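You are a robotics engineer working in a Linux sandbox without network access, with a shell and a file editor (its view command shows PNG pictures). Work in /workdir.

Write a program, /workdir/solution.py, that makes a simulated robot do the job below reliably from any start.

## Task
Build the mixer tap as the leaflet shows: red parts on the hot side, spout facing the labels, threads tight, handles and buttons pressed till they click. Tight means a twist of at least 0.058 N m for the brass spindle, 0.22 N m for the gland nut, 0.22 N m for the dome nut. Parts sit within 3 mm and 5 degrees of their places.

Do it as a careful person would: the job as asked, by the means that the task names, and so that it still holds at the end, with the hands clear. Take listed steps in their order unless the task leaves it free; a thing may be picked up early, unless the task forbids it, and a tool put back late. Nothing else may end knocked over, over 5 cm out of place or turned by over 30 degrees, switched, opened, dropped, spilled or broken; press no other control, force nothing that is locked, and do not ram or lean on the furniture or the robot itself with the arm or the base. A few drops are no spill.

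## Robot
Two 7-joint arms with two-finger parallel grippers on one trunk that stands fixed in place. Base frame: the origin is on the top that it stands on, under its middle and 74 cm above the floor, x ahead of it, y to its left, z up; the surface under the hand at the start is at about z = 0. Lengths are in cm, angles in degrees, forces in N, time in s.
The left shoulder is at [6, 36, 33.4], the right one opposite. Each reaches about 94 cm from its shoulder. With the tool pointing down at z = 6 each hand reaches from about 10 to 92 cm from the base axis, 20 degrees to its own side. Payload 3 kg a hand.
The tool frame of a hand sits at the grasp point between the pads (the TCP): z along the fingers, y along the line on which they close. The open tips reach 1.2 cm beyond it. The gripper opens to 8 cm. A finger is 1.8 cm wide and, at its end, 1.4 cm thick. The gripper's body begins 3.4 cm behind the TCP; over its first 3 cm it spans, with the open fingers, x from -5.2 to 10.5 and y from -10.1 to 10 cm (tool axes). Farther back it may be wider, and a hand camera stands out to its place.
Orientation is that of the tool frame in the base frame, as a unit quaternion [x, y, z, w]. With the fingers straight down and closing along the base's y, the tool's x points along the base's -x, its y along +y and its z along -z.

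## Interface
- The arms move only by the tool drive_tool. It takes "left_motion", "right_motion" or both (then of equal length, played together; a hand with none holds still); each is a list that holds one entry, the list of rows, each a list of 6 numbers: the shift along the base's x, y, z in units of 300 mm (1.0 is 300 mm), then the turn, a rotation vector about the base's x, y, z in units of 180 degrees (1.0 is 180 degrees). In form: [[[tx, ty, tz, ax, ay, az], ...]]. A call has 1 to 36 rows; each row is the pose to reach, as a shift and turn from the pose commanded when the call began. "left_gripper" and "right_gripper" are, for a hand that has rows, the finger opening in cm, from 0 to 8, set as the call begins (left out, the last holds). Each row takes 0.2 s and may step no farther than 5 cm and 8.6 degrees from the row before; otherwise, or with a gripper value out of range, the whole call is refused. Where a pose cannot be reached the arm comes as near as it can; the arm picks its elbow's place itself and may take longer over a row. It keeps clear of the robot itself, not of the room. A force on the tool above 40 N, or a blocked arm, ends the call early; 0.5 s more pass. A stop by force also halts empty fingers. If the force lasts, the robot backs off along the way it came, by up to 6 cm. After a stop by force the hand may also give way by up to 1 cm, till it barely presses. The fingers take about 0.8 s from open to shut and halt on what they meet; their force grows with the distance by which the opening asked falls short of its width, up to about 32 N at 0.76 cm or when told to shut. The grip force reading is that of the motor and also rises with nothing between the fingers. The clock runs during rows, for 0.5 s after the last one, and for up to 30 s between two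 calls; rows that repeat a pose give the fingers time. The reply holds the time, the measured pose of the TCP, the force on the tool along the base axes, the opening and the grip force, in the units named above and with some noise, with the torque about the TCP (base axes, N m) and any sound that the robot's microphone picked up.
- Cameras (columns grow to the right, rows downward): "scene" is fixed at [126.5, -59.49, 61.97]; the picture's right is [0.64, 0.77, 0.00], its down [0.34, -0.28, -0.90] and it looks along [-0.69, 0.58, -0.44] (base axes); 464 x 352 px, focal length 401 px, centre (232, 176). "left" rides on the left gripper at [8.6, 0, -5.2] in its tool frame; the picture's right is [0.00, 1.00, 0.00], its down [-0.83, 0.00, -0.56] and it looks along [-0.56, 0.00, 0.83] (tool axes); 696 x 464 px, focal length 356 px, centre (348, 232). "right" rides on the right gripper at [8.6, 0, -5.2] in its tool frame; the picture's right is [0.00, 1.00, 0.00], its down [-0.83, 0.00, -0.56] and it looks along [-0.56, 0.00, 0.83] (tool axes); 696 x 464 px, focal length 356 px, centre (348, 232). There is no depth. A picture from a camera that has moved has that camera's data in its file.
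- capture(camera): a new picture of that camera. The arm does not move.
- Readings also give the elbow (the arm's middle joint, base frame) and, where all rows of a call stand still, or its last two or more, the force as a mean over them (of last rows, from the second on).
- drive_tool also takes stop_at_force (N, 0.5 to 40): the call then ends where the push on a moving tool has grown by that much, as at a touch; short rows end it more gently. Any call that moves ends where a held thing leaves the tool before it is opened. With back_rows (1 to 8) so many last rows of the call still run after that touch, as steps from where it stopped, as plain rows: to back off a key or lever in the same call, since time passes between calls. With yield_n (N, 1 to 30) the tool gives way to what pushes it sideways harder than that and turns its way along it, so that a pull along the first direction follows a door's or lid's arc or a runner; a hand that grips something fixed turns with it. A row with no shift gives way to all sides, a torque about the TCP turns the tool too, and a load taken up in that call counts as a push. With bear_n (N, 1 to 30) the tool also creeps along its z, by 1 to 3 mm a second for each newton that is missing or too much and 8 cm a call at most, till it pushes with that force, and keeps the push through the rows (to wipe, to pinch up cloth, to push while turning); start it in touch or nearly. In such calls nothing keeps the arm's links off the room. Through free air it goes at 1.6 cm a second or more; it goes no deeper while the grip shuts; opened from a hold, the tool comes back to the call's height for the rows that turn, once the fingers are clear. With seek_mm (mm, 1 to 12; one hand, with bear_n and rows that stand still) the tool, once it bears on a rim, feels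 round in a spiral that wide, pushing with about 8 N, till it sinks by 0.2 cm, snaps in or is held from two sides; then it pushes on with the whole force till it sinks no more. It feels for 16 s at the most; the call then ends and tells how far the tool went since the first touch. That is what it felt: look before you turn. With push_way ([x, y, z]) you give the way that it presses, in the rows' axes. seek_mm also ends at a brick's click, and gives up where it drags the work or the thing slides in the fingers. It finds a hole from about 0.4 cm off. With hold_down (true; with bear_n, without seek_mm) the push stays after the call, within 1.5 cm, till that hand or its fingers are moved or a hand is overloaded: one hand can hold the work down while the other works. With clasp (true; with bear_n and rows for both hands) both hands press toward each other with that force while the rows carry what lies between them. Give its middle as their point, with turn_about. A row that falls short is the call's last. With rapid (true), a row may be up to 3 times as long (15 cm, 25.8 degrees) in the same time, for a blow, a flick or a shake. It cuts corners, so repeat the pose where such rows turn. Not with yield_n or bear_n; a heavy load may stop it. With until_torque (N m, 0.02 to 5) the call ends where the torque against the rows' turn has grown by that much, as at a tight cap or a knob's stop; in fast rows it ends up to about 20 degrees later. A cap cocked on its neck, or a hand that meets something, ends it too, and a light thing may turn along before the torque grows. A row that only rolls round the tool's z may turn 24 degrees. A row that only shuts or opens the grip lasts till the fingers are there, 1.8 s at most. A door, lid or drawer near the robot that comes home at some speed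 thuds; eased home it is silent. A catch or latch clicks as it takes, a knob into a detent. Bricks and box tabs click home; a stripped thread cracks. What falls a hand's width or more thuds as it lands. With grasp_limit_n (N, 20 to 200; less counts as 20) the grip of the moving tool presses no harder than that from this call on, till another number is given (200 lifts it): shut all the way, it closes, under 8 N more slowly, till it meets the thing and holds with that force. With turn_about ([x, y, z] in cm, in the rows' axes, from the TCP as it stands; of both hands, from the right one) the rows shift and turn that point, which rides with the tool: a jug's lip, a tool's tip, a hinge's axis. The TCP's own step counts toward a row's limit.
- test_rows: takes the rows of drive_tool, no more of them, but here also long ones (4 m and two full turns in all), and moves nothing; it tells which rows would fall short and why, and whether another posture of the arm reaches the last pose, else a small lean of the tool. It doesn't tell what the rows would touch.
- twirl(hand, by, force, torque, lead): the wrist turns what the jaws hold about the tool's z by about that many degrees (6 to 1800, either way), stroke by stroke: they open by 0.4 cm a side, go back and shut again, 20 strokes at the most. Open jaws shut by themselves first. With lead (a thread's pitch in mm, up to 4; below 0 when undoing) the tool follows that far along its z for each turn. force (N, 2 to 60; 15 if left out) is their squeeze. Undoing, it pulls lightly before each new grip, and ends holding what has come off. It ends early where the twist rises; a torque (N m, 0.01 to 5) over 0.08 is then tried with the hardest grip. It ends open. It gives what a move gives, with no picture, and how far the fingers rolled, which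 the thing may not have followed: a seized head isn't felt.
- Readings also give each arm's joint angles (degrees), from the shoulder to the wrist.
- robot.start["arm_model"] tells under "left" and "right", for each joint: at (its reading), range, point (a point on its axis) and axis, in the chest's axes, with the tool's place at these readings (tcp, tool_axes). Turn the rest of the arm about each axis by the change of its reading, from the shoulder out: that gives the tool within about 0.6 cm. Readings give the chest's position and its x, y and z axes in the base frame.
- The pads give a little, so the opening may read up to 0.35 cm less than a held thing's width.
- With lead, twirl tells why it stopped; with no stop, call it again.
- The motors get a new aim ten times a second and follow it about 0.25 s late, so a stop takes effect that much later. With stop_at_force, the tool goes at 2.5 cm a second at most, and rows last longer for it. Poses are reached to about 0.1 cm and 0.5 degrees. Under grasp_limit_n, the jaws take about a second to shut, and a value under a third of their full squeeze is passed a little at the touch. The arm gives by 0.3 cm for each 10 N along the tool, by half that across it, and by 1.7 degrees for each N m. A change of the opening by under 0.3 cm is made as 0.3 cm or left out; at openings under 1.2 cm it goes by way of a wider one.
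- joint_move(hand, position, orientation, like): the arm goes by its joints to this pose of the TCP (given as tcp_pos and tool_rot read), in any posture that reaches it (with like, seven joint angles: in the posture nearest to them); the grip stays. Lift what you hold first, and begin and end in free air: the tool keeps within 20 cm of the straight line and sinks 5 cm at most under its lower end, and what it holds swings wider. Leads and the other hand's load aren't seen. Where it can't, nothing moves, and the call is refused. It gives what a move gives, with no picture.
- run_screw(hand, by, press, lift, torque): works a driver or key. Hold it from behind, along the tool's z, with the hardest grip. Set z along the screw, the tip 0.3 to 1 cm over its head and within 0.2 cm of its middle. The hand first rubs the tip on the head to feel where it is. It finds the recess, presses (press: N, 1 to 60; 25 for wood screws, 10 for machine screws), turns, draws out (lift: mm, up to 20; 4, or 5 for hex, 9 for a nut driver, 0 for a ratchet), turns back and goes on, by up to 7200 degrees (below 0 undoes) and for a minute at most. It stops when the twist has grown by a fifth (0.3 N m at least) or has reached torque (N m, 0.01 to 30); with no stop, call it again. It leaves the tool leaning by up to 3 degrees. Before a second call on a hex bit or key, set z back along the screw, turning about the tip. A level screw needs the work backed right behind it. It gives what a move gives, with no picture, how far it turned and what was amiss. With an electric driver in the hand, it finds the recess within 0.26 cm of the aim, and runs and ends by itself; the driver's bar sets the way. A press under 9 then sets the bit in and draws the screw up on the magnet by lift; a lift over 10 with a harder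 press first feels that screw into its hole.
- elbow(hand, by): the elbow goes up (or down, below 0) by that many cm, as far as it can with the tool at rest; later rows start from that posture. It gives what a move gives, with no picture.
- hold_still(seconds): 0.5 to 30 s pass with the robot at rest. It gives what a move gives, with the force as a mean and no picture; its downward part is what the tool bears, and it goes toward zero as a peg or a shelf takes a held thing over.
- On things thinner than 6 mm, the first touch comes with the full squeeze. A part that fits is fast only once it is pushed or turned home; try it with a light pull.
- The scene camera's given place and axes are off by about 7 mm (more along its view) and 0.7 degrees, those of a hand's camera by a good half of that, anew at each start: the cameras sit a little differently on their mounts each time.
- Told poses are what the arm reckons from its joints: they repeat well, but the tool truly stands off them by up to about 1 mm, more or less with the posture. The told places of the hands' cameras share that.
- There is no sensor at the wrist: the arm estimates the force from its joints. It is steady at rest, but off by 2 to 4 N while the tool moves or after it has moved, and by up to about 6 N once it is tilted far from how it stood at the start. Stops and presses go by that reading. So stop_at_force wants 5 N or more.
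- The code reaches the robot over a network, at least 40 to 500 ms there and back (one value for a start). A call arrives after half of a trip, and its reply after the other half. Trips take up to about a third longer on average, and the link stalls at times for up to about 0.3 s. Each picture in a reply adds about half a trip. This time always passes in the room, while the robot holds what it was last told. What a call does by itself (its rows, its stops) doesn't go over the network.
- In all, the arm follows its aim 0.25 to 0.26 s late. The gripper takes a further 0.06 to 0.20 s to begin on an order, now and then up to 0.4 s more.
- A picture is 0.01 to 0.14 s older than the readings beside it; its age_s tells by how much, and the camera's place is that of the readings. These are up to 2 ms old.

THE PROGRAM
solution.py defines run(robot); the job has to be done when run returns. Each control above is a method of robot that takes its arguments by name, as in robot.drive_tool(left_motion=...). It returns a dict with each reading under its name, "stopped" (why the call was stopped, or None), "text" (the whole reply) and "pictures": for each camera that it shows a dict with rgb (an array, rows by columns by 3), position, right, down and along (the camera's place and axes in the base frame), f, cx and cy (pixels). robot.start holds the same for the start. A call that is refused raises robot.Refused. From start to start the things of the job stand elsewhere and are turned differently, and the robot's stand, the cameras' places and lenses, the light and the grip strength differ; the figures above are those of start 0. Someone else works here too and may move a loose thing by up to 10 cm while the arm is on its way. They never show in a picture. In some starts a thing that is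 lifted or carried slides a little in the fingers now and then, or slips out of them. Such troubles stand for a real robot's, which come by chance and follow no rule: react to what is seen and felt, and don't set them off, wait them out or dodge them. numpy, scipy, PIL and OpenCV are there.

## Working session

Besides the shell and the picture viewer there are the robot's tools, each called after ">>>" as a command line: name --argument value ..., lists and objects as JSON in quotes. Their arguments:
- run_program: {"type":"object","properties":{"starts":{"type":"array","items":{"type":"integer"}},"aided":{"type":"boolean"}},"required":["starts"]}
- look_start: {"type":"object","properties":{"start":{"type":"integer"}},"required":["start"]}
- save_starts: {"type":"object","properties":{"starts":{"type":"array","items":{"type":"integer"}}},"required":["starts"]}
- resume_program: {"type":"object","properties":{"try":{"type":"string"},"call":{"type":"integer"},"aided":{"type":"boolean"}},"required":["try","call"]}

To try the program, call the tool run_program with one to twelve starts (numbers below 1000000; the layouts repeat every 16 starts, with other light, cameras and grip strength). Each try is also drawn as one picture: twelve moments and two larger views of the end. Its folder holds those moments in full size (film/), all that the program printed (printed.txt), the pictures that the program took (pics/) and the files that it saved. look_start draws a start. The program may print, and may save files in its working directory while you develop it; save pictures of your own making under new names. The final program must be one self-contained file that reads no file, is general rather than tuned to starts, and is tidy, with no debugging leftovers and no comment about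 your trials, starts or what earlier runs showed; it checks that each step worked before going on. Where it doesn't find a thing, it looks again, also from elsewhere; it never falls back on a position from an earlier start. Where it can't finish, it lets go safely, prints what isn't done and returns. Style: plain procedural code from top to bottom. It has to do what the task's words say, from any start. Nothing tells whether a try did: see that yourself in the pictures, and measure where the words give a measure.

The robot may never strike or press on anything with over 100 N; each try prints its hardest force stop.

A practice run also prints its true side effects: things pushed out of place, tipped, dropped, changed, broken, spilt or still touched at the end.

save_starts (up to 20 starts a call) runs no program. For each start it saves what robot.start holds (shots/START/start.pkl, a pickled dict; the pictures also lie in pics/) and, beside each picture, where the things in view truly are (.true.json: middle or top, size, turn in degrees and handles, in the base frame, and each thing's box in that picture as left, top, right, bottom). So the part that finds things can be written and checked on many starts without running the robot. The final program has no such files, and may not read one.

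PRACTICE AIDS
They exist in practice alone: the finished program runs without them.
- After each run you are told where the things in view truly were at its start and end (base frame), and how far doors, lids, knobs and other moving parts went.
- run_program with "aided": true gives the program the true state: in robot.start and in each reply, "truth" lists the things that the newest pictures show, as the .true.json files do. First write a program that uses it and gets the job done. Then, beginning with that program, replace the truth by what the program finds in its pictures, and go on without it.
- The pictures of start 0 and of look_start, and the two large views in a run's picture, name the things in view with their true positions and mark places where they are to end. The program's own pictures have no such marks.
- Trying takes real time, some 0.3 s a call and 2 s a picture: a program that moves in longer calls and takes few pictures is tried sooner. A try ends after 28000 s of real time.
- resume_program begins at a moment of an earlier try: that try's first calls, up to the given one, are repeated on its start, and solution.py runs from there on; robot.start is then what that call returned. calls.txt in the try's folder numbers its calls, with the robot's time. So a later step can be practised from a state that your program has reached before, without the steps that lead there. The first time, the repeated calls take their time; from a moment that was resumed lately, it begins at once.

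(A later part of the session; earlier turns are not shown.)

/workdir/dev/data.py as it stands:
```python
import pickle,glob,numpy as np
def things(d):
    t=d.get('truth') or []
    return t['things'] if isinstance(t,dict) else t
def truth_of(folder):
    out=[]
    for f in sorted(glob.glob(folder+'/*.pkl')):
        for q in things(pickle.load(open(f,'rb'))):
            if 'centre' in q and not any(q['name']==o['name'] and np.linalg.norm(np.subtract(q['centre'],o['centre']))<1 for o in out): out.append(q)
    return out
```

```bash
cd /workdir; ls; wc -l src/*.py; cat build.sh; cat dev/ed.py; cat dev/off.py
```

```text
__pycache__
build.sh
dev
pics
runs
shots
solution.py
src
start0
v
  103 src/a_head.py
  175 src/b_motion.py
  271 src/c_vision.py
  214 src/d_scene.py
  169 src/e_clear.py
  132 src/f_look.py
  230 src/g_handle.py
  353 src/h_steps.py
 1647 total
#!/bin/sh
# usage: build.sh [extra files appended after the program]
cd /workdir && cat src/[a-z]_*.py "$@" > solution.py && python -m py_compile solution.py && wc -l solution.py
def sub(f,old,new,count=1):
    f='/workdir/src/'+f; s=open(f).read(); assert old in s,(f,old); open(f,'w').write(s.replace(old,new) if count==0 else s.replace(old,new,count))
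def between(f,a,b,new):
    f='/workdir/src/'+f; s=open(f).read(); i=s.index(a); j=s.index(b,i) if b else len(s); open(f,'w').write(s[:i]+new+s[j:])
A,B,C,D,E,F,G,H='a_head.py b_motion.py c_vision.py d_scene.py e_clear.py f_look.py g_handle.py h_steps.py'.split()
"""offline access to the program"""
import sys,glob,pickle,time,os
sys.path.insert(0,'/workdir/dev')
src=''.join(open(f).read() for f in sorted(glob.glob('/workdir/src/[a-z]_*.py')))
exec(compile(src,'prog','exec'))
np.set_printoptions(suppress=True,linewidth=200,precision=2)
from data import truth_of,things
add_shapes()
def load(f): return pickle.load(open(f,'rb'))
def begin(folder):
    s=load(folder+'/start.pkl'); note(s); parts.clear(); body.clear(); leaflet.clear()
    for h in SIDE:
        tints[h]=np.ones(3); mounts[h]=np.zeros(6)
def V(f,h,d):
    x=load(f); note(x['r']); return view_of(h,x['pic'],d)
def draw(v,items,centre=None,scale=3,half=60):
    cs=project(v,np.asarray(centre if centre is not None else items[0][1]+items[0][2][:,2])).round()
    M=np.array([[scale,0,-(cs[0]-half)*scale],[0,scale,-(cs[1]-half)*scale]],float)
    im=cv2.warpAffine((255*(np.minimum(v['rgb'],255)[:,:,::-1]*(.6+.4*v['free'][...,None])/255)**.8).astype(np.uint8),M,(int(2*half*scale),)*2,flags=cv2.INTER_CUBIC)
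    for shape,p,R in items:
        for u in seen_contour(v,shape,p,R,2)[1]:
            u=M@[*u,1]; cv2.circle(im,(int(round(u[0]*4)),int(round(u[1]*4))),4,(255,0,255),-1,shift=2)
    return im
def sheet(t,cols,out='/workdir/v/a.png'):
    t=list(t)
    while len(t)%cols: t.append(np.zeros_like(t[0]))
    cv2.imwrite(out,np.vstack([np.hstack(t[i:i+cols]) for i in range(0,len(t),cols)]))
PAL=np.array([(60,90,60),(0,0,255),(255,60,0),(0,200,255),(0,0,0),(230,230,230)],np.uint8)
NAME={'swivel spout':'spout','fluted handle':'handle','gland nut':'gland nut','spout seal':'seal','dome nut':'dome nut','brass spindle':'spindle','red jumper valve':'red valve','black jumper valve':'black valve','brass washer':'washer','cone packing':'packing','red index button':'red button','blue index button':'blue button'}
def tmid(part):
    return part['p']+part['R']@[6.4,0,1.6] if part['kind']=='spout' else middle(part)
def nearest_truth(T,part):
    d=[(np.linalg.norm(np.subtract(q['centre'],tmid(part))),q) for q in T if NAME.get(q['name'])==part['kind']]
    return min(d,key=lambda x:x[0]) if d else (99,None)
import json
from PIL import Image
def RUN(r): return '/workdir/runs/'+r.replace('_','_start')
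_meta={}; _tints={}
def meta(r):
    if r not in _meta: _meta[r]={m['n']:m for m in load(RUN(r)+'/views.pkl')}
    return _meta[r]
def state(r,n):
    m=meta(r)[n]
    for g in ('mounts','body','leaflet'): globals()[g].clear(); globals()[g].update(m[g])
    parts[:]=[dict(p) for p in m['parts']]
    return m
def W(r,n,d=None):
    """the view of call n in run r (sets the state of that moment)"""
    m=state(r,n); h=m['hand']; f=sorted(glob.glob(RUN(r)+'/pics/*.png'),key=lambda f:int(os.path.basename(f).split('_')[0]))[3+list(meta(r)).index(n)][:-4]
    pic=json.load(open(f+'.json')); pic['rgb']=np.array(Image.open(f+'.png').convert('RGB'))
    now[h+'_finger_gap']=m['gap']
    R=Rotation.from_matrix(np.c_[pic['right'],pic['down'],pic['along']]).as_matrix()@MOUNT_AXES.T
    now[h+'_tcp_pos']=m['tcp'] if 'tcp' in m else np.array(pic['position'])-R@MOUNT-m['bias'][h]
    now[h+'_tool_rot']=Rotation.from_matrix(R).as_quat()
    for k in SIDE: now.setdefault(k+'_joint angles',[0]*7)
    if r not in _tints:
        _tints[r]=dict(left=np.ones(3),right=np.ones(3)); first=SV(r,0)
        if 'NOWB' not in os.environ:
            for k in SIDE: balance([v for v in first if v['hand']==k])
        _tints[r]=dict(tints); return W(r,n,d)
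    tints.update(_tints[r]); v=view_of(h,pic,d or m['d'])
    return v

def SV(r,first): 
    ns=[n for n in meta(r) if n>=first][:12]; return [W(r,n) for n in ns]
def alltruth(r,first):
    T={}
    for n in [n for n in meta(r) if n>=first][:12]:
        for q in meta(r)[n]['truth']:
            if q['name'] in NAME: T[(q['name'],tuple(np.round(q['centre'])))]=q
    return list(T.values())
```

```bash
cd /workdir; cat src/a_head.py src/b_motion.py
```

```text
"""Builds the mixer tap: finds the parts with the hand cameras and fits them in the leaflet's order.

Lengths are in cm, angles in degrees, forces in N. A pose is a position p and a rotation matrix R.
A part's p is the middle of its foot, and the last column of its R points from the foot to the top.
"""
import itertools
import re

import cv2
import numpy as np
from scipy.optimize import least_squares
from scipy.spatial.transform import Rotation

UP = np.array([0.0, 0.0, 1.0])
SIDE = {"left": 1, "right": -1}
OTHER = {"left": "right", "right": "left"}
SHOULDER = np.array([6.0, 36.0])
WRIST_MIDDLE = -52
TIP = 1.2       # how far the fingertips reach beyond the TCP
GIVE = 0.045    # how far the arm gives for each newton
PATIENCE = 900  # seconds for one step with all its repeats

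# The hand camera in the tool frame.
MOUNT = np.array([8.635, 0.0, -5.205])
MOUNT_AXES = Rotation.from_euler("zy", [90, -34.22], degrees=True).as_matrix()

# Heights of what things rest on, and the places on the tap body: its x axis points to the labels.
TABLE, MAT, BOARD, BAR, COLLAR, RIM, POST = 0.0, 0.9, 2.3, 4.9, 5.7, 7.9, 10.8
SITES = {"hot": np.array([0, -10.15, 0]), "cold": np.array([0, 10.15, 0]), "post": np.zeros(3)}

# The fittings of the mat, from the tap body: pegs as (x, y, radius, top), and a flat pad as (xs, ys, top).
PEGS = [(16.6, -7.0, 1.05, 3.1), (-6.4, 21.0, 0.3, 2.2), (-6.4, -21.0, 0.3, 2.2)]
PAD = ((15.0, 18.2), (4.95, 8.55), 1.55)

# For each kind of part:
#   outline  its cross-section as (radius, height) corners, clockwise
#   grip     the height of the TCP over its foot     width    what the jaws read on it
#   entered  its foot is lower once it has found its way in
#   seat     the height of its foot when it is fitted
#   probe    the jaws' opening for feeling its top
#   clear    how well its edges show in a good picture
#   perch    how high over the mat a ring rests on its stand
#   squashed what the jaws read on a rubber ring that has nothing inside it
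#   thread   the lead in mm, the turns, and the torques in N m to run it down and to tighten it
VALVE = dict(outline=[(0, 3.2), (0.25, 3.2), (0.25, 0.58), (0.6, 0.58), (0.6, 0.48), (0.94, 0.48), (0.94, 0), (0, 0)],
             grip=3.55, width=0.46, squeeze=20, entered=7.0, seat=5.5, probe=0, clear=0.67)
BUTTON = dict(outline=[(0, 1.55), (0.44, 1.51), (0.76, 1.42), (1.09, 1.28), (1.09, 0.55), (0.66, 0.55), (0.66, 0),
                       (0, 0)],
              grip=1.85, width=2.1, squeeze=200, entered=13.4, seat=12.73, probe=0, clear=0.75)
KINDS = {
    "seal": dict(outline=[(1.15, 0.5), (1.78, 0.5), (1.78, 0), (1.15, 0)], colour="grey",
                 grip=0.7, width=3.5, squeeze=20, entered=10.7, seat=5.7, probe=2.5, clear=0.87, perch=1.05,
                 squashed=1.7),
    "handle": dict(outline=[(0.72, 3.4), (1.78, 3.4), (2.3, 2.8), (2.3, 0.85), (1.55, 0), (0.72, 0)], colour="grey",
                   grip=2.3, width=4.7, squeeze=200, entered=11.3, seat=9.9, probe=1.6, clear=0.56),
    "gland nut": dict(outline=[(0.65, 2.2), (1.4, 2.2), (1.82, 1.87), (1.82, 0), (1.36, 0), (1.36, 1.8), (0.65, 1.8)],
                      colour="grey", grip=1.9, width=3.6, squeeze=200, entered=7.75, seat=7.0, probe=1.6,
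                      clear=0.6, thread=(1.7, 3.0, 0.26, 0.32)),
    "spout": dict(outline=[(1.12, 3.75), (1.77, 3.75), (1.77, 0), (1.12, 0)], colour="grey",
                  grip=4.1, width=3.49, squeeze=200, entered=7.8, seat=6.2, probe=2.4, clear=0.5),
    "dome nut": dict(outline=[(0, 2.0), (0.6, 1.93), (1.1, 1.72), (1.5, 1.4), (1.76, 1.1), (1.76, 0), (0.7, 0),
                              (0.7, 1.2), (0, 1.2)],
                     colour="grey", grip=1.35, width=3.5, squeeze=200, entered=11.0, seat=9.9, probe=0,
                     clear=0.52, thread=(1.5, 5.6, 0.26, 0.32)),
    "spindle": dict(outline=[(0, 5.8), (0.49, 5.8), (0.49, 4.7), (0.55, 4.7), (0.55, 1.55), (0.92, 1.55), (0.92, 0),
                             (0, 0)],
                    colour="brass", grip=5.2, width=1.09, squeeze=200, entered=7.5, seat=6.2, probe=0,
                    clear=0.6, thread=(3.0, 2.9, 0.075, 0.09)),
    "washer": dict(outline=[(0.65, 0.2), (1.22, 0.2), (1.22, 0), (0.65, 0)], colour="brass",
                   grip=0.6, width=2.39, squeeze=20, entered=11.4, seat=7.9, probe=1.6, clear=0.72, perch=1.2),
    "packing": dict(outline=[(0.64, 0.8), (0.85, 0.8), (1.18, 0.15), (1.18, 0), (0.64, 0)], colour="black",
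                    grip=0.7, width=2.29, squeeze=20, entered=11.4, seat=8.1, probe=1.5, clear=0.8, perch=1.0,
                    squashed=1.1),
    "red valve": dict(VALVE, colour="red"),
    "black valve": dict(VALVE, colour="black"),
    "red button": dict(BUTTON, colour="red"),
    "blue button": dict(BUTTON, colour="blue"),
}
MAT_COLOUR = np.array([0.82, 1.0, 0.88])
COLOURS = ["other", "red", "blue", "brass", "black", "grey"]

# The leaflet's order.
STEPS = [("red valve", "hot"), ("black valve", "cold"), ("spindle", "hot"), ("spindle", "cold"),
         ("washer", "hot"), ("washer", "cold"), ("packing", "hot"), ("packing", "cold"),
         ("gland nut", "hot"), ("gland nut", "cold"), ("seal", "post"), ("spout", "post"), ("dome nut", "post"),
         ("handle", "hot"), ("handle", "cold"), ("red button", "hot"), ("blue button", "cold")]

# Each sweep over the table is shifted by another of these.
SWEEPS = itertools.cycle([(0, 0), (-2, 6), (-1, -5)])

now = {}      # the latest readings
aim = {}      # hand: the pose last commanded
tints = {}    # hand: the gains that take the colour cast out of its pictures
mounts = {}   # hand: the measured turn and shift of its camera on the mount
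body = {}     # hand: the pose of the tap body as this hand sees it
leaflet = {}  # the middle of its foot and the way it faces
parts = []    # the parts found so far: kind, pose and state (loose, felt at its site, fitted, or a hand)
bumps = []    # places where the fingertips met something that was not on the map
blanks = []   # the bulks of parts that a close look did not find where they seemed to be
stands = []   # the tops of the pins that rings were taken from
sounds = []   # the clicks and pops heard since the part in work was brought to its site


# ---------------------------------------------------------------- moving

class Trouble(Exception):
    """A step did not work out."""


def unit(v):
    v = np.asarray(v, float)
    return v / (np.linalg.norm(v, axis=-1, keepdims=True) + 1e-12)


def turn(axis, degrees):
    return Rotation.from_rotvec(unit(axis) * degrees, degrees=True).as_matrix()


def angle(a, b):
    return np.degrees(np.arccos(np.clip(unit(a) @ unit(b), -1, 1)))


def heading(v):
    return np.degrees(np.arctan2(v[1], v[0]))


def wrap(degrees):
    return (degrees + 180) % 360 - 180


def swing(a, b):
    """The shortest rotation that takes direction a to direction b."""
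    axis = np.cross(a, b)
    return turn(axis if np.linalg.norm(axis) > 1e-9 else [1, 0, 0], angle(a, b))


def down(yaw=0.0, lean=0.0):
    """Fingers down, camera looking toward yaw; a positive lean raises the camera's side."""
    return turn(UP, yaw) @ turn([0, 1, 0], lean + 180)


def tcp(hand):
    return np.array(now[hand + "_tcp_pos"], float)


def tool(hand):
    return Rotation.from_quat(now[hand + "_tool_rot"]).as_matrix()


def gap(hand):
    return now[hand + "_finger_gap"]


def note(reply):
    now.clear()
    now.update(reply)
    sounds.extend(word for word in re.findall(r"[a-z]+", reply["text"]) if word in ("snap", "click", "pop"))
    return reply


def resync(hand):
    aim[hand] = (tcp(hand), tool(hand))


def wrist_angle(hand, p, R):
    """Roughly what the last joint reads at this pose, on the branch in the middle of its range."""
    flat = swing(R[:, 2], -UP) @ R
    side = SIDE[hand]
    reach = heading(p[:2] - SHOULDER * [1, side])
    return wrap(side * (heading(-flat[:, 0]) - reach) - WRIST_MIDDLE) + WRIST_MIDDLE


def path(hand, start, goal, step):
    """Poses a row apart from start to goal; the wrist rolls the way that its range allows."""
    (p0, R0), (p1, R1) = start, goal
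    flat0, flat1 = swing(R0[:, 2], -UP) @ R0, swing(R1[:, 2], -UP) @ R1
    roll = wrap(heading(flat1[:, 0]) - heading(flat0[:, 0]))
    side = SIDE[hand]
    sweep = wrap(heading(p1[:2] - SHOULDER * [1, side]) - heading(p0[:2] - SHOULDER * [1, side]))
    reading = now[hand + "_joint angles"][6]
    wanted = side * (wrist_angle(hand, p1, R1) - reading - wrap(wrist_angle(hand, p0, R0) - reading)) + sweep
    if abs(roll) > 20:
        roll += 360 * round((wanted - roll) / 360)
    lean = angle(R0[:, 2], R1[:, 2])
    count = int(max(1, np.ceil(np.linalg.norm(p1 - p0) / step), np.ceil(np.hypot(roll, lean) / 8.0)))
    while True:
        poses = [(p0 + (p1 - p0) * s, swing(-UP, R0[:, 2] * (1 - s) + R1[:, 2] * s) @ turn(UP, roll * s) @ flat0)
                 for s in np.arange(count + 1) / count]
        steps = [Rotation.from_matrix(a[1] @ b[1].T).magnitude() for a, b in zip(poses, poses[1:])]
        if np.degrees(max(steps)) < 8.5:
            return poses[1:]
        count += 1


def play(robot, poses, grips=None, **options):
    """Plays rows of poses ({hand: [(position, rotation)]}); False if that ended early."""
    count = max(len(rows) for rows in poses.values())
    poses = {hand: rows + rows[-1:] * (count - len(rows)) for hand, rows in poses.items()}
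    for first in range(0, count, 20):
        call = dict(options)
        for hand, rows in poses.items():
            p0, R0 = aim[hand]
            call[hand + "_motion"] = [[
                [*((p - p0) / 30), *(Rotation.from_matrix(R @ R0.T).as_rotvec() / np.pi)]
                for p, R in rows[first:first + 20]]]
            if grips and grips.get(hand) is not None:
                call[hand + "_gripper"] = float(np.clip(grips[hand], 0, 8))
        reply = note(robot.drive_tool(**call))
        done = not reply["stopped"] and "out of reach" not in reply["text"]
        for hand, rows in poses.items():
            p, R = rows[first:first + 20][-1]
            if not done or "bear_n" in options:
                way = unit(p - aim[hand][0]) if np.linalg.norm(p - aim[hand][0]) > 1e-6 else R[:, 2]
                p = p + way * ((tcp(hand) - p) @ way)
            lag, twist = tcp(hand) - p, Rotation.from_matrix(tool(hand) @ R.T).as_rotvec()
            if done and np.linalg.norm(now[hand + "_force"]) > 7:
                aim[hand] = (p, R)
            elif np.linalg.norm(lag) > 0.3 or np.linalg.norm(twist) > 0.02:
                resync(hand)
            else:
                aim[hand] = (p + 0.2 * lag, Rotation.from_rotvec(0.2 * twist).as_matrix() @ R)
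        if not done:
            return False
    return True


def route(hand, goals, step=4.8):
    poses = [aim[hand]]
    for p, R in goals:
        poses += path(hand, poses[-1], (np.asarray(p, float), poses[-1][1] if R is None else R), step)
    return poses[1:]


def move(robot, hand, p, R=None, grip=None, step=4.8, **options):
    return play(robot, {hand: route(hand, [(p, R)], step)}, {hand: grip}, **options)


def shift(robot, hand, by, grip=None, step=4.8, **options):
    return move(robot, hand, aim[hand][0] + by, None, grip, step, **options)


def jaws(robot, hand, opening, force=200):
    play(robot, {hand: [aim[hand]]}, {hand: opening}, grasp_limit_n=force)
    return gap(hand)


def advance(robot, hand, p, step=0.25, force=6):
    """Moves on to p till something firmly stops the hand; gives the distance left."""
    for _ in range(4):
        start = tcp(hand)
        if move(robot, hand, p, step=step, stop_at_force=force) or np.linalg.norm(tcp(hand) - start) < 0.12:
            break
    return np.linalg.norm(tcp(hand) - p)


def settle(robot, hand, p):
    """Goes to a place near by, and makes up for the friction that keeps the hand just beside it."""
    goal = np.array(p)
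    for _ in range(4):
        move(robot, hand, goal, step=0.4)
        miss = (p - tcp(hand)) * [1, 1, 0]
        if np.linalg.norm(miss) < 0.04:
            break
        goal += 0.7 * miss


def lift(robot, hand, by, force=10):
    """Raises the hand gently; False if something holds it back."""
    goal = aim[hand][0] + by
    for _ in range(4):
        if move(robot, hand, goal, step=0.4, stop_at_force=force):
            return True
        if "left the tool" not in str(now["stopped"]):
            break
    move(robot, hand, goal - by, step=0.4, stop_at_force=15)
    return False
```

```bash
cd /workdir; cat src/h_steps.py
```

```text
# ---------------------------------------------------------------- fitting parts

def foot_height(hand):
    return (tcp(hand) + tool(hand) @ held(hand)["p"] - body[hand][0])[2]


def stack_height(site):
    return height_at(widened(obstacle_map(), 0.5), on_body("right", SITES[site]))


def over_site(hand, site, height):
    """The tool's pose that holds its part upright over the site, with its foot at this height."""
    part = held(hand)
    front = heading(body[hand][1][:, 0])
    R = down(front - 45 * SIDE[hand] * (part["kind"] == "seal"))
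    R = swing(R @ part["R"][:, 2], UP) @ R
    place = on_body(hand, SITES[site] + UP * height)
    if part["kind"] == "spout":
        R = turn(UP, front - heading(R @ part["R"][:, 0])) @ R
        R = min((turn(UP, off) @ R for off in (0, 15, -15, 30, -30, 45, -45)), key=lambda R: strain(hand, place, R))
    return place - R @ part["p"], R


def insert(robot, hand, site):
    """Lowers the held part into or onto its site, feeling for the way in where it catches.

    A squashed ring is let go right on top of its site, so that it springs back and falls over it.
    """
    part = held(hand)
    spec = KINDS[part["kind"]]
    hover = stack_height(site) + 1.2
    for _ in range(3):
        travel(robot, hand, *over_site(hand, site, hover))
        check_grip(hand)
        p, R = over_site(hand, site, hover - 0.4)
        move(robot, hand, p, R)
        if is_squashed(hand, part):
            settle(robot, hand, p - UP * 0.3)
            advance(robot, hand, p - UP * 1.3)
            settle(robot, hand, np.append(p[:2], tcp(hand)[2] + 0.08))
            return let_go(robot, hand)
        p = over_site(hand, site, spec["seat"] - 0.3)[0]
        if spec["width"] < 3.4:
            p[2] = max(p[2], RIM + TIP + 0.3)
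        advance(robot, hand, p)
        if foot_height(hand) > spec["entered"]:
            play(robot, {hand: [aim[hand]] * 3}, bear_n=9, seek_mm=3)
            resync(hand)
        check_grip(hand)
        # A part may have slid down in the fingers, and one whose thread has caught must not be lifted again.
        if foot_height(hand) < spec["entered"] + 1.0 * ("thread" in spec):
            return
    raise Trouble("the %s does not go in" % part["kind"])


def press(robot, hand, way, force):
    """Pushes straight down, slowly, till the push has grown to this force."""
    way += GIVE * force
    goal = aim[hand][0] - UP * way
    poses = route(hand, [(goal, None)], max(0.1, way / 19.5))
    if play(robot, {hand: poses}, stop_at_force=force):
        shift(robot, hand, UP * max(0, tcp(hand)[2] - goal[2]))


def feel_top(robot, hand, part, site):
    """Lets go of the part at the site and lays the fingertips on it; gives how far it stands above its seat."""
    spec = KINDS[part["kind"]]
    least = -0.25 if held(hand) else -min(0.25, spec["height"] / 2)
    if held(hand):
        let_go(robot, hand)
    place, R = on_body(hand, SITES[site] + UP * TIP), down(heading(-aim[hand][1][:, 0]))
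    top = spec["seat"] + spec["height"]
    above = place + UP * max(top + 2, stack_height(site) + 1)
    shift(robot, hand, UP * max(0, above[2] - aim[hand][0][2]), step=2.5)
    move(robot, hand, above, R, spec["probe"], grasp_limit_n=200)
    jaws(robot, hand, spec["probe"])
    advance(robot, hand, place + UP * (top - 0.5), step=0.4)
    excess = tcp(hand)[2] - place[2] - top
    if excess < least:
        forget(part)
        raise Trouble("the %s is not at its site" % part["kind"])
    part.update(state="felt", p=on_body("right", SITES[site] + UP * (spec["seat"] + excess)),
                R=turn(UP, heading(part["R"][:, 0])))
    return excess


def twirl(robot, hand, **how):
    """Turns the part; True if that ended at the torque asked for."""
    note(robot.twirl(hand=hand, force=30, **how))
    resync(hand)
    return "rose to the torque" in now["text"]


def straddle(robot, hand, part, site, excess):
    """Brings the open jaws squarely round the part that stands at the site."""
    spec = KINDS[part["kind"]]
    if held(hand):
        let_go(robot, hand)
    else:
        shift(robot, hand, UP * 0.3)
    jaws(robot, hand, spec["width"] + 1.2)
    p = on_body(hand, SITES[site] + UP * (spec["seat"] + spec["grip"] + excess))
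    move(robot, hand, p, down(heading(-aim[hand][1][:, 0])), step=0.5, stop_at_force=10)


def screw_home(robot, hand, part, site):
    """Runs the entered part down its thread and tightens it; True if it then is tight on its seat."""
    spec = KINDS[part["kind"]]
    lead, turns, snug, tight = spec["thread"]
    excess = foot_height(hand) - spec["seat"] if held(hand) else feel_top(robot, hand, part, site)
    off_centre = np.linalg.norm((tcp(hand) - on_body(hand, SITES[site]))[:2])
    square = angle(aim[hand][1][:, 2], -UP) < 2.5 and off_centre < 0.12
    for _ in range(4):
        if not (held(hand) and square):
            straddle(robot, hand, part, site, excess)
        lowest = aim[hand][0][2] - excess - 0.25
        firm = False
        for _ in range(int(turns) + 3):
            firm = twirl(robot, hand, by=400, torque=snug, lead=lead)
            if firm or aim[hand][0][2] < lowest or "nothing" in now["text"]:
                break
        if "nothing" not in now["text"]:
            firm = twirl(robot, hand, by=60, torque=tight) or firm or twirl(robot, hand, by=60, torque=0.88 * snug)
        before, excess = excess, feel_top(robot, hand, part, site)
        if firm and excess < 0.2:
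            return True
        if excess > max(before, lead * turns / 10) - 0.15:
            return False
    return False


def clicked():
    """Whether the last sound was that of a part going home rather than coming out."""
    return bool(sounds) and sounds[-1] != "pop"


def click_home(robot, hand, part, site):
    """Presses the entered part home; True if it sank with a click, or has clicked and stood a light pull."""
    spec = KINDS[part["kind"]]
    if held(hand):
        press(robot, hand, foot_height(hand) - spec["seat"], 8)
    for attempt in range(4):
        before = feel_top(robot, hand, part, site)
        if before > spec["entered"] - spec["seat"]:
            break
        stood_pull = attempt > 0 and clicked()
        play(robot, {hand: [aim[hand]] * 7}, bear_n=30)
        resync(hand)
        shift(robot, hand, UP * 2.5, step=0.5)
        excess = feel_top(robot, hand, part, site)
        if clicked() and excess < 0.2 and (stood_pull or excess < before - 0.07):
            return True
        straddle(robot, hand, part, site, excess)
        jaws(robot, hand, 0)
        shift(robot, hand, UP * GIVE * 5, step=0.1)
        jaws(robot, hand, spec["width"] + 1.2)
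    return False


def level_seal(robot, hand, yaw):
    """Lifts the seal a little by its sides and lets it fall flat, for it may hang on the post by one side."""
    width, above = KINDS["seal"]["width"], on_body(hand, UP * (POST + 2.2))
    if held(hand):
        let_go(robot, hand)
    shift(robot, hand, UP * max(0, above[2] - aim[hand][0][2]), step=2)
    move(robot, hand, above, down(yaw), width + 1.4)
    advance(robot, hand, above - UP * 3.4, step=0.6)
    jaws(robot, hand, width - 0.2, 20)
    shift(robot, hand, UP * 1.2, step=0.3)
    jaws(robot, hand, width + 1.4)


def feel_seal(robot, hand, part):
    """How far the seal stands above its seat. The hand leans, for upright its palm would meet the post first."""
    spec, R = KINDS["seal"], down(heading(body[hand][1][:, 0]), 45)
    place = on_body(hand, [0.5, 0, spec["seat"] + spec["height"]]) - R @ [-0.9, 0, TIP]
    shift(robot, hand, UP * 7, step=2)
    move(robot, hand, place + UP * 7, R)
    advance(robot, hand, place - UP * 0.6, step=0.4)
    excess = tcp(hand)[2] - place[2]
    move(robot, hand, place + UP * 7, step=2)
    if excess < -spec["height"] / 2:
        forget(part)
        raise Trouble("the seal is not at its site")
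    return excess


def slide_home(robot, hand, part, site):
    """Levels the seal, twists it over the post's shoulder and pushes it down; True if it lies at the post's foot."""
    spec = KINDS["seal"]
    yaws = heading(body[hand][1][:, 0]) - SIDE[hand] * np.linspace(45, 135, 16)
    seated = on_body(hand, UP * (spec["seat"] + spec["height"] + TIP))
    for flat_enough in np.arange(3.75, 4.7, 0.15):
        level_seal(robot, hand, yaws[0])
        excess = feel_top(robot, hand, part, site)
        if 2.9 < excess < flat_enough:
            play(robot, {hand: [(aim[hand][0], down(yaw)) for yaw in yaws]}, bear_n=9)
            resync(hand)
        yaws = yaws[::-1]
        for _ in range(3):
            excess = tcp(hand)[2] - seated[2]
            wedged = gap(hand) > spec["probe"] + 0.12
            if 0.15 < excess < flat_enough and not wedged:
                move(robot, hand, seated + UP * (excess + 0.4), down(heading(-aim[hand][1][:, 0])))
                press(robot, hand, excess + 0.4, 30)
        if tcp(hand)[2] - seated[2] < 0.25 and feel_seal(robot, hand, part) < 0.25:
            return True
    return False


def nearer_hand(robot):
    """The hand that is nearer to the tap; the other one makes room."""
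    hand = min(SIDE, key=lambda hand: abs(aim[hand][0][1] - body[hand][0][1]))
    park(robot, OTHER[hand])
    return hand


def go_over(robot, site):
    """Brings the nearer hand, empty, over a site; gives that hand."""
    hand = nearer_hand(robot)
    above = on_body(hand, SITES[site] + UP * (stack_height(site) + 4))
    travel(robot, hand, above, down(heading(body[hand][1][:, 0])))
    return hand


def fit_part(robot, kind, site):
    """One of the leaflet's steps. A part left at the site is tried once more before it is taken off again."""
    part = next((part for part in loose(kind) if site_under(part) == site and not part.pop("retried", False)), None)
    if part:
        part["retried"] = True
        hand = go_over(robot, site)
    else:
        hand = fetch(robot, kind, site)
        part = held(hand)
        sounds.clear()
        insert(robot, hand, site)
    spec = KINDS[kind]
    if "thread" in spec:
        done = screw_home(robot, hand, part, site)
    elif kind == "handle" or "button" in kind:
        done = click_home(robot, hand, part, site)
    elif kind == "seal":
        done = slide_home(robot, hand, part, site)
    else:
        if kind == "spout" and held(hand):
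            press(robot, hand, foot_height(hand) - spec["seat"], 15)
        done = feel_top(robot, hand, part, site) < (0.45 if kind == "spout" else 0.2)
    shift(robot, hand, UP * 2, step=1)
    if not done:
        raise Trouble("the %s is not on its seat" % kind)
    part["state"] = "fitted"
    bumps.clear()
    blanks.clear()


def spout_heading(robot, hand):
    """Looks how far the spout is turned away from the labels, anticlockwise."""
    part = next(part for part in parts if part["kind"] == "spout")
    shape, front = KINDS["spout"]["shape"], heading(body[hand][1][:, 0])
    p = on_body(hand, UP * KINDS["spout"]["seat"])
    views = close_views(robot, hand, part, front - 90 * SIDE[hand])
    R = max((turn(UP, front + off) for off in np.arange(-90, 90, 1.5)),
            key=lambda R: match(views, shape, None, p, R, np.zeros((1, 3)))[0][0])
    tube = heading(fit(views, shape, p, R, [0.03, 0.03, 0.03, 0.3, 1, 2], p)[1][:, 0])
    part["R"] = turn(UP, tube)
    return wrap(tube - front)


def aim_spout(robot, wanted=1.0, near=0.8):
    """Swivels the spout till it faces the labels; wanted allows for the nut dragging it clockwise."""
    hand = nearer_hand(robot)
    p, front = on_body(hand, UP * KINDS["spout"]["seat"]), heading(body[hand][1][:, 0])
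    for tolerance in (near, 1, 1.3, 2, 3):
        off = spout_heading(robot, hand)
        if abs(off - wanted) < tolerance:
            return
        yaws = front + np.linspace(off, wanted, int(abs(off - wanted) / 2) + 4)
        arc = [(p + turn(UP, yaw) @ [8, 0, 3], down(yaw)) for yaw in yaws]
        travel(robot, hand, arc[0][0] + UP * 3, arc[0][1], 3)
        advance(robot, hand, arc[0][0], step=0.4)
        jaws(robot, hand, 0, 20)
        play(robot, {hand: arc}, stop_at_force=12)
        let_go(robot, hand)
        shift(robot, hand, UP * 3, step=1)
    raise Trouble("the spout does not face the labels")


def check_spout(robot):
    """If tightening has dragged the spout round, slackens the nut, aims the spout anew and tightens again."""
    nut = next(part for part in parts if part["kind"] == "dome nut")
    wanted = 1.0
    for tolerance in (1.9, 2.3, 4.5):
        if nut["state"] != "fitted":
            hand = go_over(robot, "post")
            if not screw_home(robot, hand, nut, "post"):
                raise Trouble("the dome nut is not on its seat")
            nut["state"] = "fitted"
            shift(robot, hand, UP * 2, step=1)
        off = spout_heading(robot, nearer_hand(robot))
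        if abs(off) < tolerance:
            return
        hand = go_over(robot, "post")
        straddle(robot, hand, nut, "post", 0)
        nut["state"] = "felt"
        twirl(robot, hand, by=-90)
        jaws(robot, hand, KINDS["dome nut"]["width"] + 1.2)
        shift(robot, hand, UP * 3, step=1)
        wanted = np.clip(wanted - off, -2, 6)
        aim_spout(robot, wanted)
    raise Trouble("the spout does not face the labels")


def persist(robot, step, *args):
    """Does a step, and after a mishap tidies up and does it again."""
    began = now["t"]
    for attempt in range(8):
        try:
            if attempt:
                free_hands(robot)
            return step(robot, *args)
        except (Trouble, robot.Refused) as trouble:
            last = trouble
            if "to be seen" in str(trouble) or now["t"] > began + PATIENCE:
                break
    raise Trouble(last)


def withdraw(robot):
    free_hands(robot)
    for hand in SIDE:
        park(robot, hand)


def run(robot):
    add_shapes()
    note(robot.start)
    todo = list(STEPS)
    try:
        get_bearings(robot)
        while todo:
            persist(robot, fit_part, *todo[0])
            if todo[0][0] in ("spout", "dome nut"):
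                persist(robot, aim_spout if todo[0][0] == "spout" else check_spout)
            todo.pop(0)
        persist(robot, aim_spout, 0, 2.8)
    except (Trouble, robot.Refused) as trouble:
        left = ", ".join("%s (%s)" % step for step in todo) or "aiming the spout"
        print("Stopped: %s. Not done: %s." % (trouble, left))
    try:
        if body:
            persist(robot, withdraw)
    except Trouble as trouble:
        print("The hands are not back in their places: %s." % trouble)
```

```bash
cd /workdir; cat src/d_scene.py src/f_look.py
```

```text
# ---------------------------------------------------------------- finding things

def level_plane(level):
    """The cells of a map of the table, 4 to the cm, as points at this level."""
    x, y = np.meshgrid(np.arange(400) / 4, np.arange(640) / 4 - 80)
    return np.dstack([x, y, level + 0 * x])


def spots(views, colour, size, level, count, within=1):
    """The places at this level where most edges of this colour show; long straight edges count little."""
    plane = level_plane(level)
    found, seen = np.zeros((2, *plane.shape[:2]), np.float32)
    for view in views:
        pixels = project(view, plane)
        free = sample(view["free"], pixels)
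        coloured = free * (sample(view["colours"], pixels) == COLOURS.index(colour))
        edges = sample(view["broad"], pixels) * coloured[..., None]
        blurred = cv2.GaussianBlur(np.dstack([edges, np.linalg.norm(edges, axis=2), free]), (0, 0), 4 * size)
        found += blurred[..., 2] - 0.85 * np.linalg.norm(blurred[..., :2], axis=2)
        seen += blurred[..., 3]
    density = found / np.maximum(seen, 1) * within
    places = []
    while len(places) < count and density.max() > 0.005:
        row, column = np.unravel_index(density.argmax(), density.shape)
        places.append(plane[row, column])
        cv2.circle(density, (int(column), int(row)), int(10 * size), 0, -1)
    return places


def find_body(views):
    """The rough pose of the tap body, from its red and blue labels and its rims."""
    shape, shifts, best = body_shape(), grid(1.8, 0.2, [-0.4, 0, 0.4]), (0.2, None)
    for red in spots(views, "red", 1.5, BOARD, 5):
        for blue in spots(views, "blue", 1.5, BOARD, 4):
            if abs(np.linalg.norm(blue - red) - 20.3) < 2.5:
                for twist in (-4, -2, 0, 2, 4):
                    R = turn(UP, heading(blue - red) - 90 + twist)
                    p = (red + blue) / 2 - R @ [3.8, 0, BOARD]
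                    near = showing(views, p + UP * RIM, 2)
                    scores = np.array([match([view], shape, None, p, R, shifts)[0] for view in near])
                    if near and scores.max(1).mean() > best[0]:
                        best = scores.max(1).mean(), (p + shifts[scores.argmax(1)].mean(0) * [1, 1, 0], R)
    return best[1]


def calibrate(hand, views, p, R):
    """Measures the camera's seat on its mount and the body's pose together; False if they do not agree."""
    shape, shifts = body_shape(), grid(2.0, 0.125, [-0.6, -0.3, 0, 0.3, 0.6])
    marks = np.array([SITES["hot"] + UP * RIM, SITES["cold"] + UP * RIM, UP * POST])
    mounts[hand] = np.zeros(6)
    seen = [project(view, marks @ R.T + p + shifts[match([view], shape, None, p, R, shifts)[0].argmax()])
            for view in views]

    def misfit(x):
        mounts[hand] = x[3:] * 0.4
        placed = marks @ (turn(UP, x[2]) @ R).T + p + [x[0], x[1], 0]
        return np.concatenate([(project(view, placed) - pixels).ravel() for view, pixels in zip(views, seen)] + [x])

    x = least_squares(misfit, least_squares(misfit, np.zeros(9), loss="soft_l1").x, loss="cauchy", f_scale=2).x
    misfit(x)
    p, R = p + [x[0], x[1], 0], turn(UP, x[2]) @ R
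    body[hand] = fit(views, shape, p, R, [0.5, 0.5, 0, 0.02, 0.02, 2] + [0.4] * 6, p + UP * RIM, (5, 4, 3, 2, 2))
    return match(views, shape, None, *body[hand])[0][0] > 0.4


def find_leaflet(views):
    """Finds the leaflet's foot: a line 42 cm long with paper behind it and bare table before it."""
    plane = level_plane(TABLE)
    paper, seen = np.zeros((2, *plane.shape[:2]), np.float32)
    for view in views:
        pixels = project(view, plane)
        rgb, free = sample(view["rgb"], pixels), sample(view["free"], pixels)
        paper += free * (0.35 - np.clip((rgb[..., 0] - rgb[..., 2]) / (rgb.max(2) + 10), 0, 0.4))
        seen += free
    paper = cv2.GaussianBlur(paper / np.maximum(seen, 1), (0, 0), 1.5)
    feet = np.stack(np.meshgrid(np.arange(24, 40, 0.5), np.arange(-36, 36.0)), -1).reshape(-1, 1, 2)
    best = -np.inf
    for yaw in np.arange(-20, 20.1, 1.5):
        front, along = turn(UP, yaw)[:2, :2].T
        line = feet + np.arange(-20.5, 21)[:, None] * along
        behind, before = (sample(paper, (line + d * front + [0, 80]) * 4) for d in (-0.7, 0.7))
        scores = (behind - before).mean(1)
        if scores.max() > best:
            best = scores.max()
            leaflet.update(foot=np.append(feet[scores.argmax(), 0], TABLE), R=turn(UP, yaw))
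    return best > 0.08


def middle(part):
    return part["p"] + part["R"][:, 2] * KINDS[part["kind"]]["height"] / 2


def depth_below(kind, R):
    """How far a part in this attitude reaches below its foot."""
    r, h = np.transpose(KINDS[kind]["outline"])
    return np.max(r * np.hypot(R[2, 0], R[2, 1]) - h * R[2, 2])


def attitudes(kind):
    """The ways a part may rest, from the likely to the unlikely: its rotations, and whether it rests squarely."""
    def tipped(tilt, pitch):
        return [turn(UP, yaw) @ turn([0, 1, 0], tilt) for yaw in range(0, 360, pitch)]
    if kind == "spout":
        return [([R @ turn([1, 0, 0], roll) for roll in rolls for R in tipped(3, 5)], False)
                for rolls in ((0,), (20, -20), (85, -85))]
    if kind == "spindle":
        return [(tipped(96, 12), True), (tipped(84, 12) + tipped(96, 12) + tipped(108, 12), False), ([np.eye(3)], True)]
    ways = [([np.eye(3)], True), (tipped(22, 45), False)]
    if kind in ("washer", "seal"):
        return ways + [(tipped(55, 30), False)]
    if "valve" in kind:
        return ways + [(tipped(104, 12), False)]
    on_side = tipped(115 if kind == "packing" else 90, 20)
    return ways + [(tipped(180, 360), True), (tipped(55, 30) + on_side + tipped(155, 60), False)]


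def refined(views, kind, p, R, square=False):
    """The best reading near this pose, with a score for how well the views bear it out: about 1 where it is plain."""
    spec = KINDS[kind]
    doubt = [0.5, 0.5, 0.001, 0.001, 0.001, 6] if square else [0.5, 0.5, 0.2, 6, 6, 6]
    p, R = fit(views, spec["shape"], p, R, doubt, middle(dict(kind=kind, p=p, R=R)), (3, 2, 2))
    (edges,), (colour,) = match(views, spec["shape"], spec["colour"], p, R)
    lacking = 0.8 * max(0, 0.5 - colour) + 2.5 * max(0, 0.38 * edges - crosswise(views, spec["shape"], p, R))
    return dict(kind=kind, p=p, R=R, state="loose", score=(edges - lacking) / spec["clear"])


def oddness(part, square, chart):
    """How much the score is to be doubted because nothing accounts for the part resting like this."""
    kind, points, upright = part["kind"], bulk(part), part["R"][2, 2]
    room = min(np.linalg.norm((middle(part) - on_body("right", site))[:2]) for site in SITES.values())
    on_stand = any(np.linalg.norm((middle(part) - top)[:2]) < 1.2 for top in stands)
    if room < 1.1 + 0.8 * KINDS[kind]["radius"] or on_stand and kind == "dome nut":
        return 1
    if square:
        return 0.3 * (np.mean(points[:, 2] < height_at(fixture_map(), points) - 0.2) > 0.12) + 0.05 * (upright < -0.9)
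    if kind == "spout" or np.ptp(height_at(widened(chart, 0.25), points)) > 0:
        return 0.07
    return 0.07 if abs(upright) < 0.7 and kind != "spindle" else 0.3


def try_spot(views, chart, kind, spot, rotations, square, lifts=(-0.45, 0, 0.45)):
    """The best reading of what lies at the spot as a part of this kind; lifts are heights over the ground."""
    spec, best, ground = KINDS[kind], (-np.inf,), fixture_map()
    views = showing(views, spot, 3)
    if not views:
        return None

    def places(spot, reach):
        points = grid(reach, 0.25, list({0, spec.get("perch", 0)}) if square else lifts) + spot * [1, 1, 0]
        return points + height_at(ground, points)[:, None] * UP

    points = places(spot, 2.5 if kind == "spindle" else 1.5)
    if kind == "spout" and rotations[0][2, 2] > 0.5:
        points = places(spot, 2.0)
        hubs = match(views, spec["shape"][:1], None, points.mean(0), np.eye(3), points - points.mean(0))[0]
        if hubs.max() < 0.25:
            return None
        points = places(points[hubs.argmax()], 0.75)
    for R in rotations:
        feet = points - R[:, 2] * spec["height"] / 2 * [1, 1, 0] + UP * depth_below(kind, R)
        edges, colour = match(views, spec["shape"], spec["colour"], feet.mean(0), R, feet - feet.mean(0))
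        scores = edges + 0.3 * colour
        if scores.max() > best[0]:
            best = scores.max(), feet[scores.argmax()], R
    part = refined(views, kind, *best[1:], square)
    score = part["score"] - oddness(part, square, chart)
    length = np.mean([len(contour(spec["shape"], (eye_of(view) - part["p"]) @ part["R"])[0]) for view in views])
    return dict(part, score=score, evidence=(score - 0.4) * length)


def on_body(hand, offset):
    p, R = body[hand]
    return p + R @ offset


def site_under(part):
    """The site that the part is over, if any."""
    return next((site for site, offset in SITES.items()
                 if np.linalg.norm((middle(part) - on_body("right", offset))[:2]) < 1.2), None)


def mask_out(views, pieces):
    """Leaves what these clouds of points cover out of all further matching."""
    for view in views:
        for piece in pieces:
            hull = cv2.convexHull(np.int32(project(view, piece)))
            cv2.polylines(cv2.fillConvexPoly(view["free"], hull, 0), [hull], True, 0, 3)


def missing(kind):
    return sum(name == kind for name, _ in STEPS) - sum(part["kind"] == kind for part in parts)


def find_parts(views):
    """Adds the missing parts that the views show: first in their likely attitudes, and the plainest kinds last."""
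    x, y, _ = np.moveaxis((level_plane(0) - body["right"][0]) @ body["right"][1], -1, 0)
    area = (abs(x - 3) < 23) * (leaflet_map() == 0) * np.interp(abs(y), [39, 41, 50, 51], [1, 0.2, 0.2, 0])
    (x0, x1), (y0, y1), top = PAD
    corners = [[on_body("right", (a, b, z)) for z in (MAT, top)] for a, b in ((x0, y0), (x1, y0), (x1, y1), (x0, y1))]
    mask_out(views, [np.vstack([corners[k - 1], corners[k]]) for k in range(4)])
    mask_out(views, uprights() + [piece for part in parts for piece in pieces_of(part)])
    for enough, tier in itertools.product((0.75, 0.62), range(4)):
        for kind, spec in KINDS.items():
            if not missing(kind) or tier >= len(attitudes(kind)):
                continue
            chart = obstacle_map()
            readings = [try_spot(views, chart, kind, spot, *attitudes(kind)[tier])
                        for spot in spots(views, spec["colour"], 0.9, fixture_map() + 1.3, 24, area)]
            for part in sorted(filter(None, readings), key=lambda part: -part["score"]):
                alone = all(np.linalg.norm(middle(part) - middle(other)) > 1.5 for other in parts)
                if missing(kind) and part["score"] > enough and alone:
                    parts.append(part)
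                    mask_out(views, pieces_of(part))

# ---------------------------------------------------------------- looking about

def look_pose(target, yaw, lean, distance):
    R = down(yaw, lean)
    return target - R @ (MOUNT + distance * MOUNT_AXES[:, 2]), R


def survey(robot):
    """Pictures of the whole work area from both hands; each further sweep looks from other places."""
    dx, dy = next(SWEEPS)
    views = []
    for x, y, lean in ((42, -43, 34), (52, -43, 26), (64, -43, 15), (64, -19, 15), (52, -19, 26), (42, -19, 34)):
        eyes = dict(right=np.array([x + dx, y + dy, 31]), left=np.array([x + dx, y + dy + 48, 31]))
        play(robot, {hand: route(hand, [look_pose(eyes[hand], 0, lean, 0)]) for hand in SIDE}, dict(left=8, right=8))
        views += [look(robot, hand, 29) for hand in SIDE]
    return views


def touch_post(robot, hand):
    """Lays the fingertips on the post to correct the body's height for this hand; False if the post is not there."""
    p, R = body[hand]
    top = on_body(hand, UP * (POST + TIP))
    travel(robot, hand, top + UP * 2, down(heading(R[:, 0])), 0)
    jaws(robot, hand, 0)
    advance(robot, hand, top - UP * 0.6, step=0.4)
    error = tcp(hand)[2] - top[2]
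    body[hand] = p + UP * error, R
    shift(robot, hand, UP * 2, step=1)
    return abs(error) < 0.4


def measure_body(robot, hand, p, R):
    """Looks at the tap body from all round, closely and from afar, to calibrate this hand's camera on it."""
    yaw, half = heading(R[:, 0]), -90 * SIDE[hand]
    views = []
    for site, spin, lean, distance in (("post", 0, 30, 22), ("hot", 0, 0, 15), ("cold", 0, 0, 15),
                                       ("post", half, 0, 17), ("cold", 2 * half, 0, 15), ("hot", 2 * half, 0, 15),
                                       ("post", 2 * half, 20, 21)):
        travel(robot, hand, *look_pose(p + R @ SITES[site] + UP * (RIM + 0.5), yaw + spin, lean, distance), 8)
        views.append(look(robot, hand, distance))
    return calibrate(hand, views, p, R) and touch_post(robot, hand)


def get_bearings(robot):
    """Finds the tap body, the leaflet and the parts."""
    for hand in SIDE:
        resync(hand)
        tints[hand] = np.ones(3)
    for _ in range(3):
        mounts.update(left=np.zeros(6), right=np.zeros(6))
        views = survey(robot)
        for hand in SIDE:
            balance([view for view in views if view["hand"] == hand])
        rough = find_body(views)
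        if rough is None or not find_leaflet(views):
            continue
        body.update(left=rough, right=rough)
        for hand in ("right", "left"):
            park(robot, OTHER[hand])
            if not measure_body(robot, hand, *rough):
                break
        else:
            find_leaflet(views)
            return find_parts(views)
    raise Trouble("the tap body and the leaflet were not made out")


def still_there(views, part):
    views = showing(views, middle(part), 3)
    return views and refined(views, part["kind"], part["p"], part["R"])["score"] > 0.65


def loose(kind):
    return [part for part in parts if part["kind"] == kind and part["state"] in ("loose", "felt")]


def search(robot, kind):
    """Looks over the table anew till a part of this kind shows; at first not where it was looked for in vain."""
    for sweep in range(4):
        for hand in SIDE:
            park(robot, hand)
        views = survey(robot)
        parts[:] = [part for part in parts if part["state"] != "loose" or still_there(views, part)]
        mask_out(views, blanks if sweep % 2 == 0 else ())
        find_parts(views)
        if loose(kind):
            return
    raise Trouble("no %s is to be seen" % kind)


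def close_views(robot, hand, part, yaw):
    """Two slanting pictures of the part from near by and from different sides, ending about at this yaw."""
    spout = part["kind"] == "spout"
    target = middle(part) + part["R"][:, 0] * 5 * spout
    options = [(yaw + spin, lean, distance + 5 * spout) for spin in range(-180, 180, 30)
               for lean in (0, 14, 28) for distance in (17, 21, 26)]
    poses = [look_pose(target, *option) for option in options]
    sights = np.array([-R @ MOUNT_AXES[:, 2] for _, R in poses])
    rays = target + sights[:, None] * np.arange(2, 16, 0.5)[:, None]
    hidden = (height_at(widened(obstacle_map(part), 1), rays) > rays[..., 2]).any(1)
    costs = 8 * hidden + 20 * (intrusion(widened(obstacle_map(), 1.75), hand_points(8), poses) > -1.2)
    costs = costs + [strain(hand, *pose) + lean / 10 + distance / 6 for pose, (_, lean, distance) in zip(poses, options)]
    detour = np.array([abs(wrap(spin - yaw)) / 90 for spin, _, _ in options])
    apart = np.degrees(np.arccos(np.clip(sights @ sights.T, -1, 1)))
    pairs = (costs + detour / 2)[:, None] + (costs + detour) + np.maximum(0, 46 - apart) / 4
    views = []
    for k in np.unravel_index(pairs.argmin(), pairs.shape):
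        travel(robot, hand, *poses[k], 8)
        views.append(look(robot, hand, options[k][2]))
    return views


def best_reading(views, part):
    """The pose that fits the views best, of all ways to rest near the part's last place; None if none fits."""
    kind, spot, chart = part["kind"], middle(part), obstacle_map(part)
    lift = part["p"][2] - depth_below(kind, part["R"]) - height_at(fixture_map(), spot)
    readings = [try_spot(views, chart, kind, spot, *attitude) for attitude in attitudes(kind)]
    readings.append(try_spot(views, chart, kind, spot, [part["R"]], False, lift + np.arange(-0.75, 0.8, 0.25)))
    readings = [reading for reading in readings if reading and reading["score"] > 0.58]
    return max(readings, key=lambda reading: reading["evidence"], default=None)


def locate(robot, hand, part, yaw):
    """Measures the part's pose from near by, if need be from other sides too; False if it is not where it was."""
    for spin in (0, 105):
        reading = best_reading(close_views(robot, hand, part, yaw + spin), part)
        if reading:
            part.update(reading)
            return True
    return False
```

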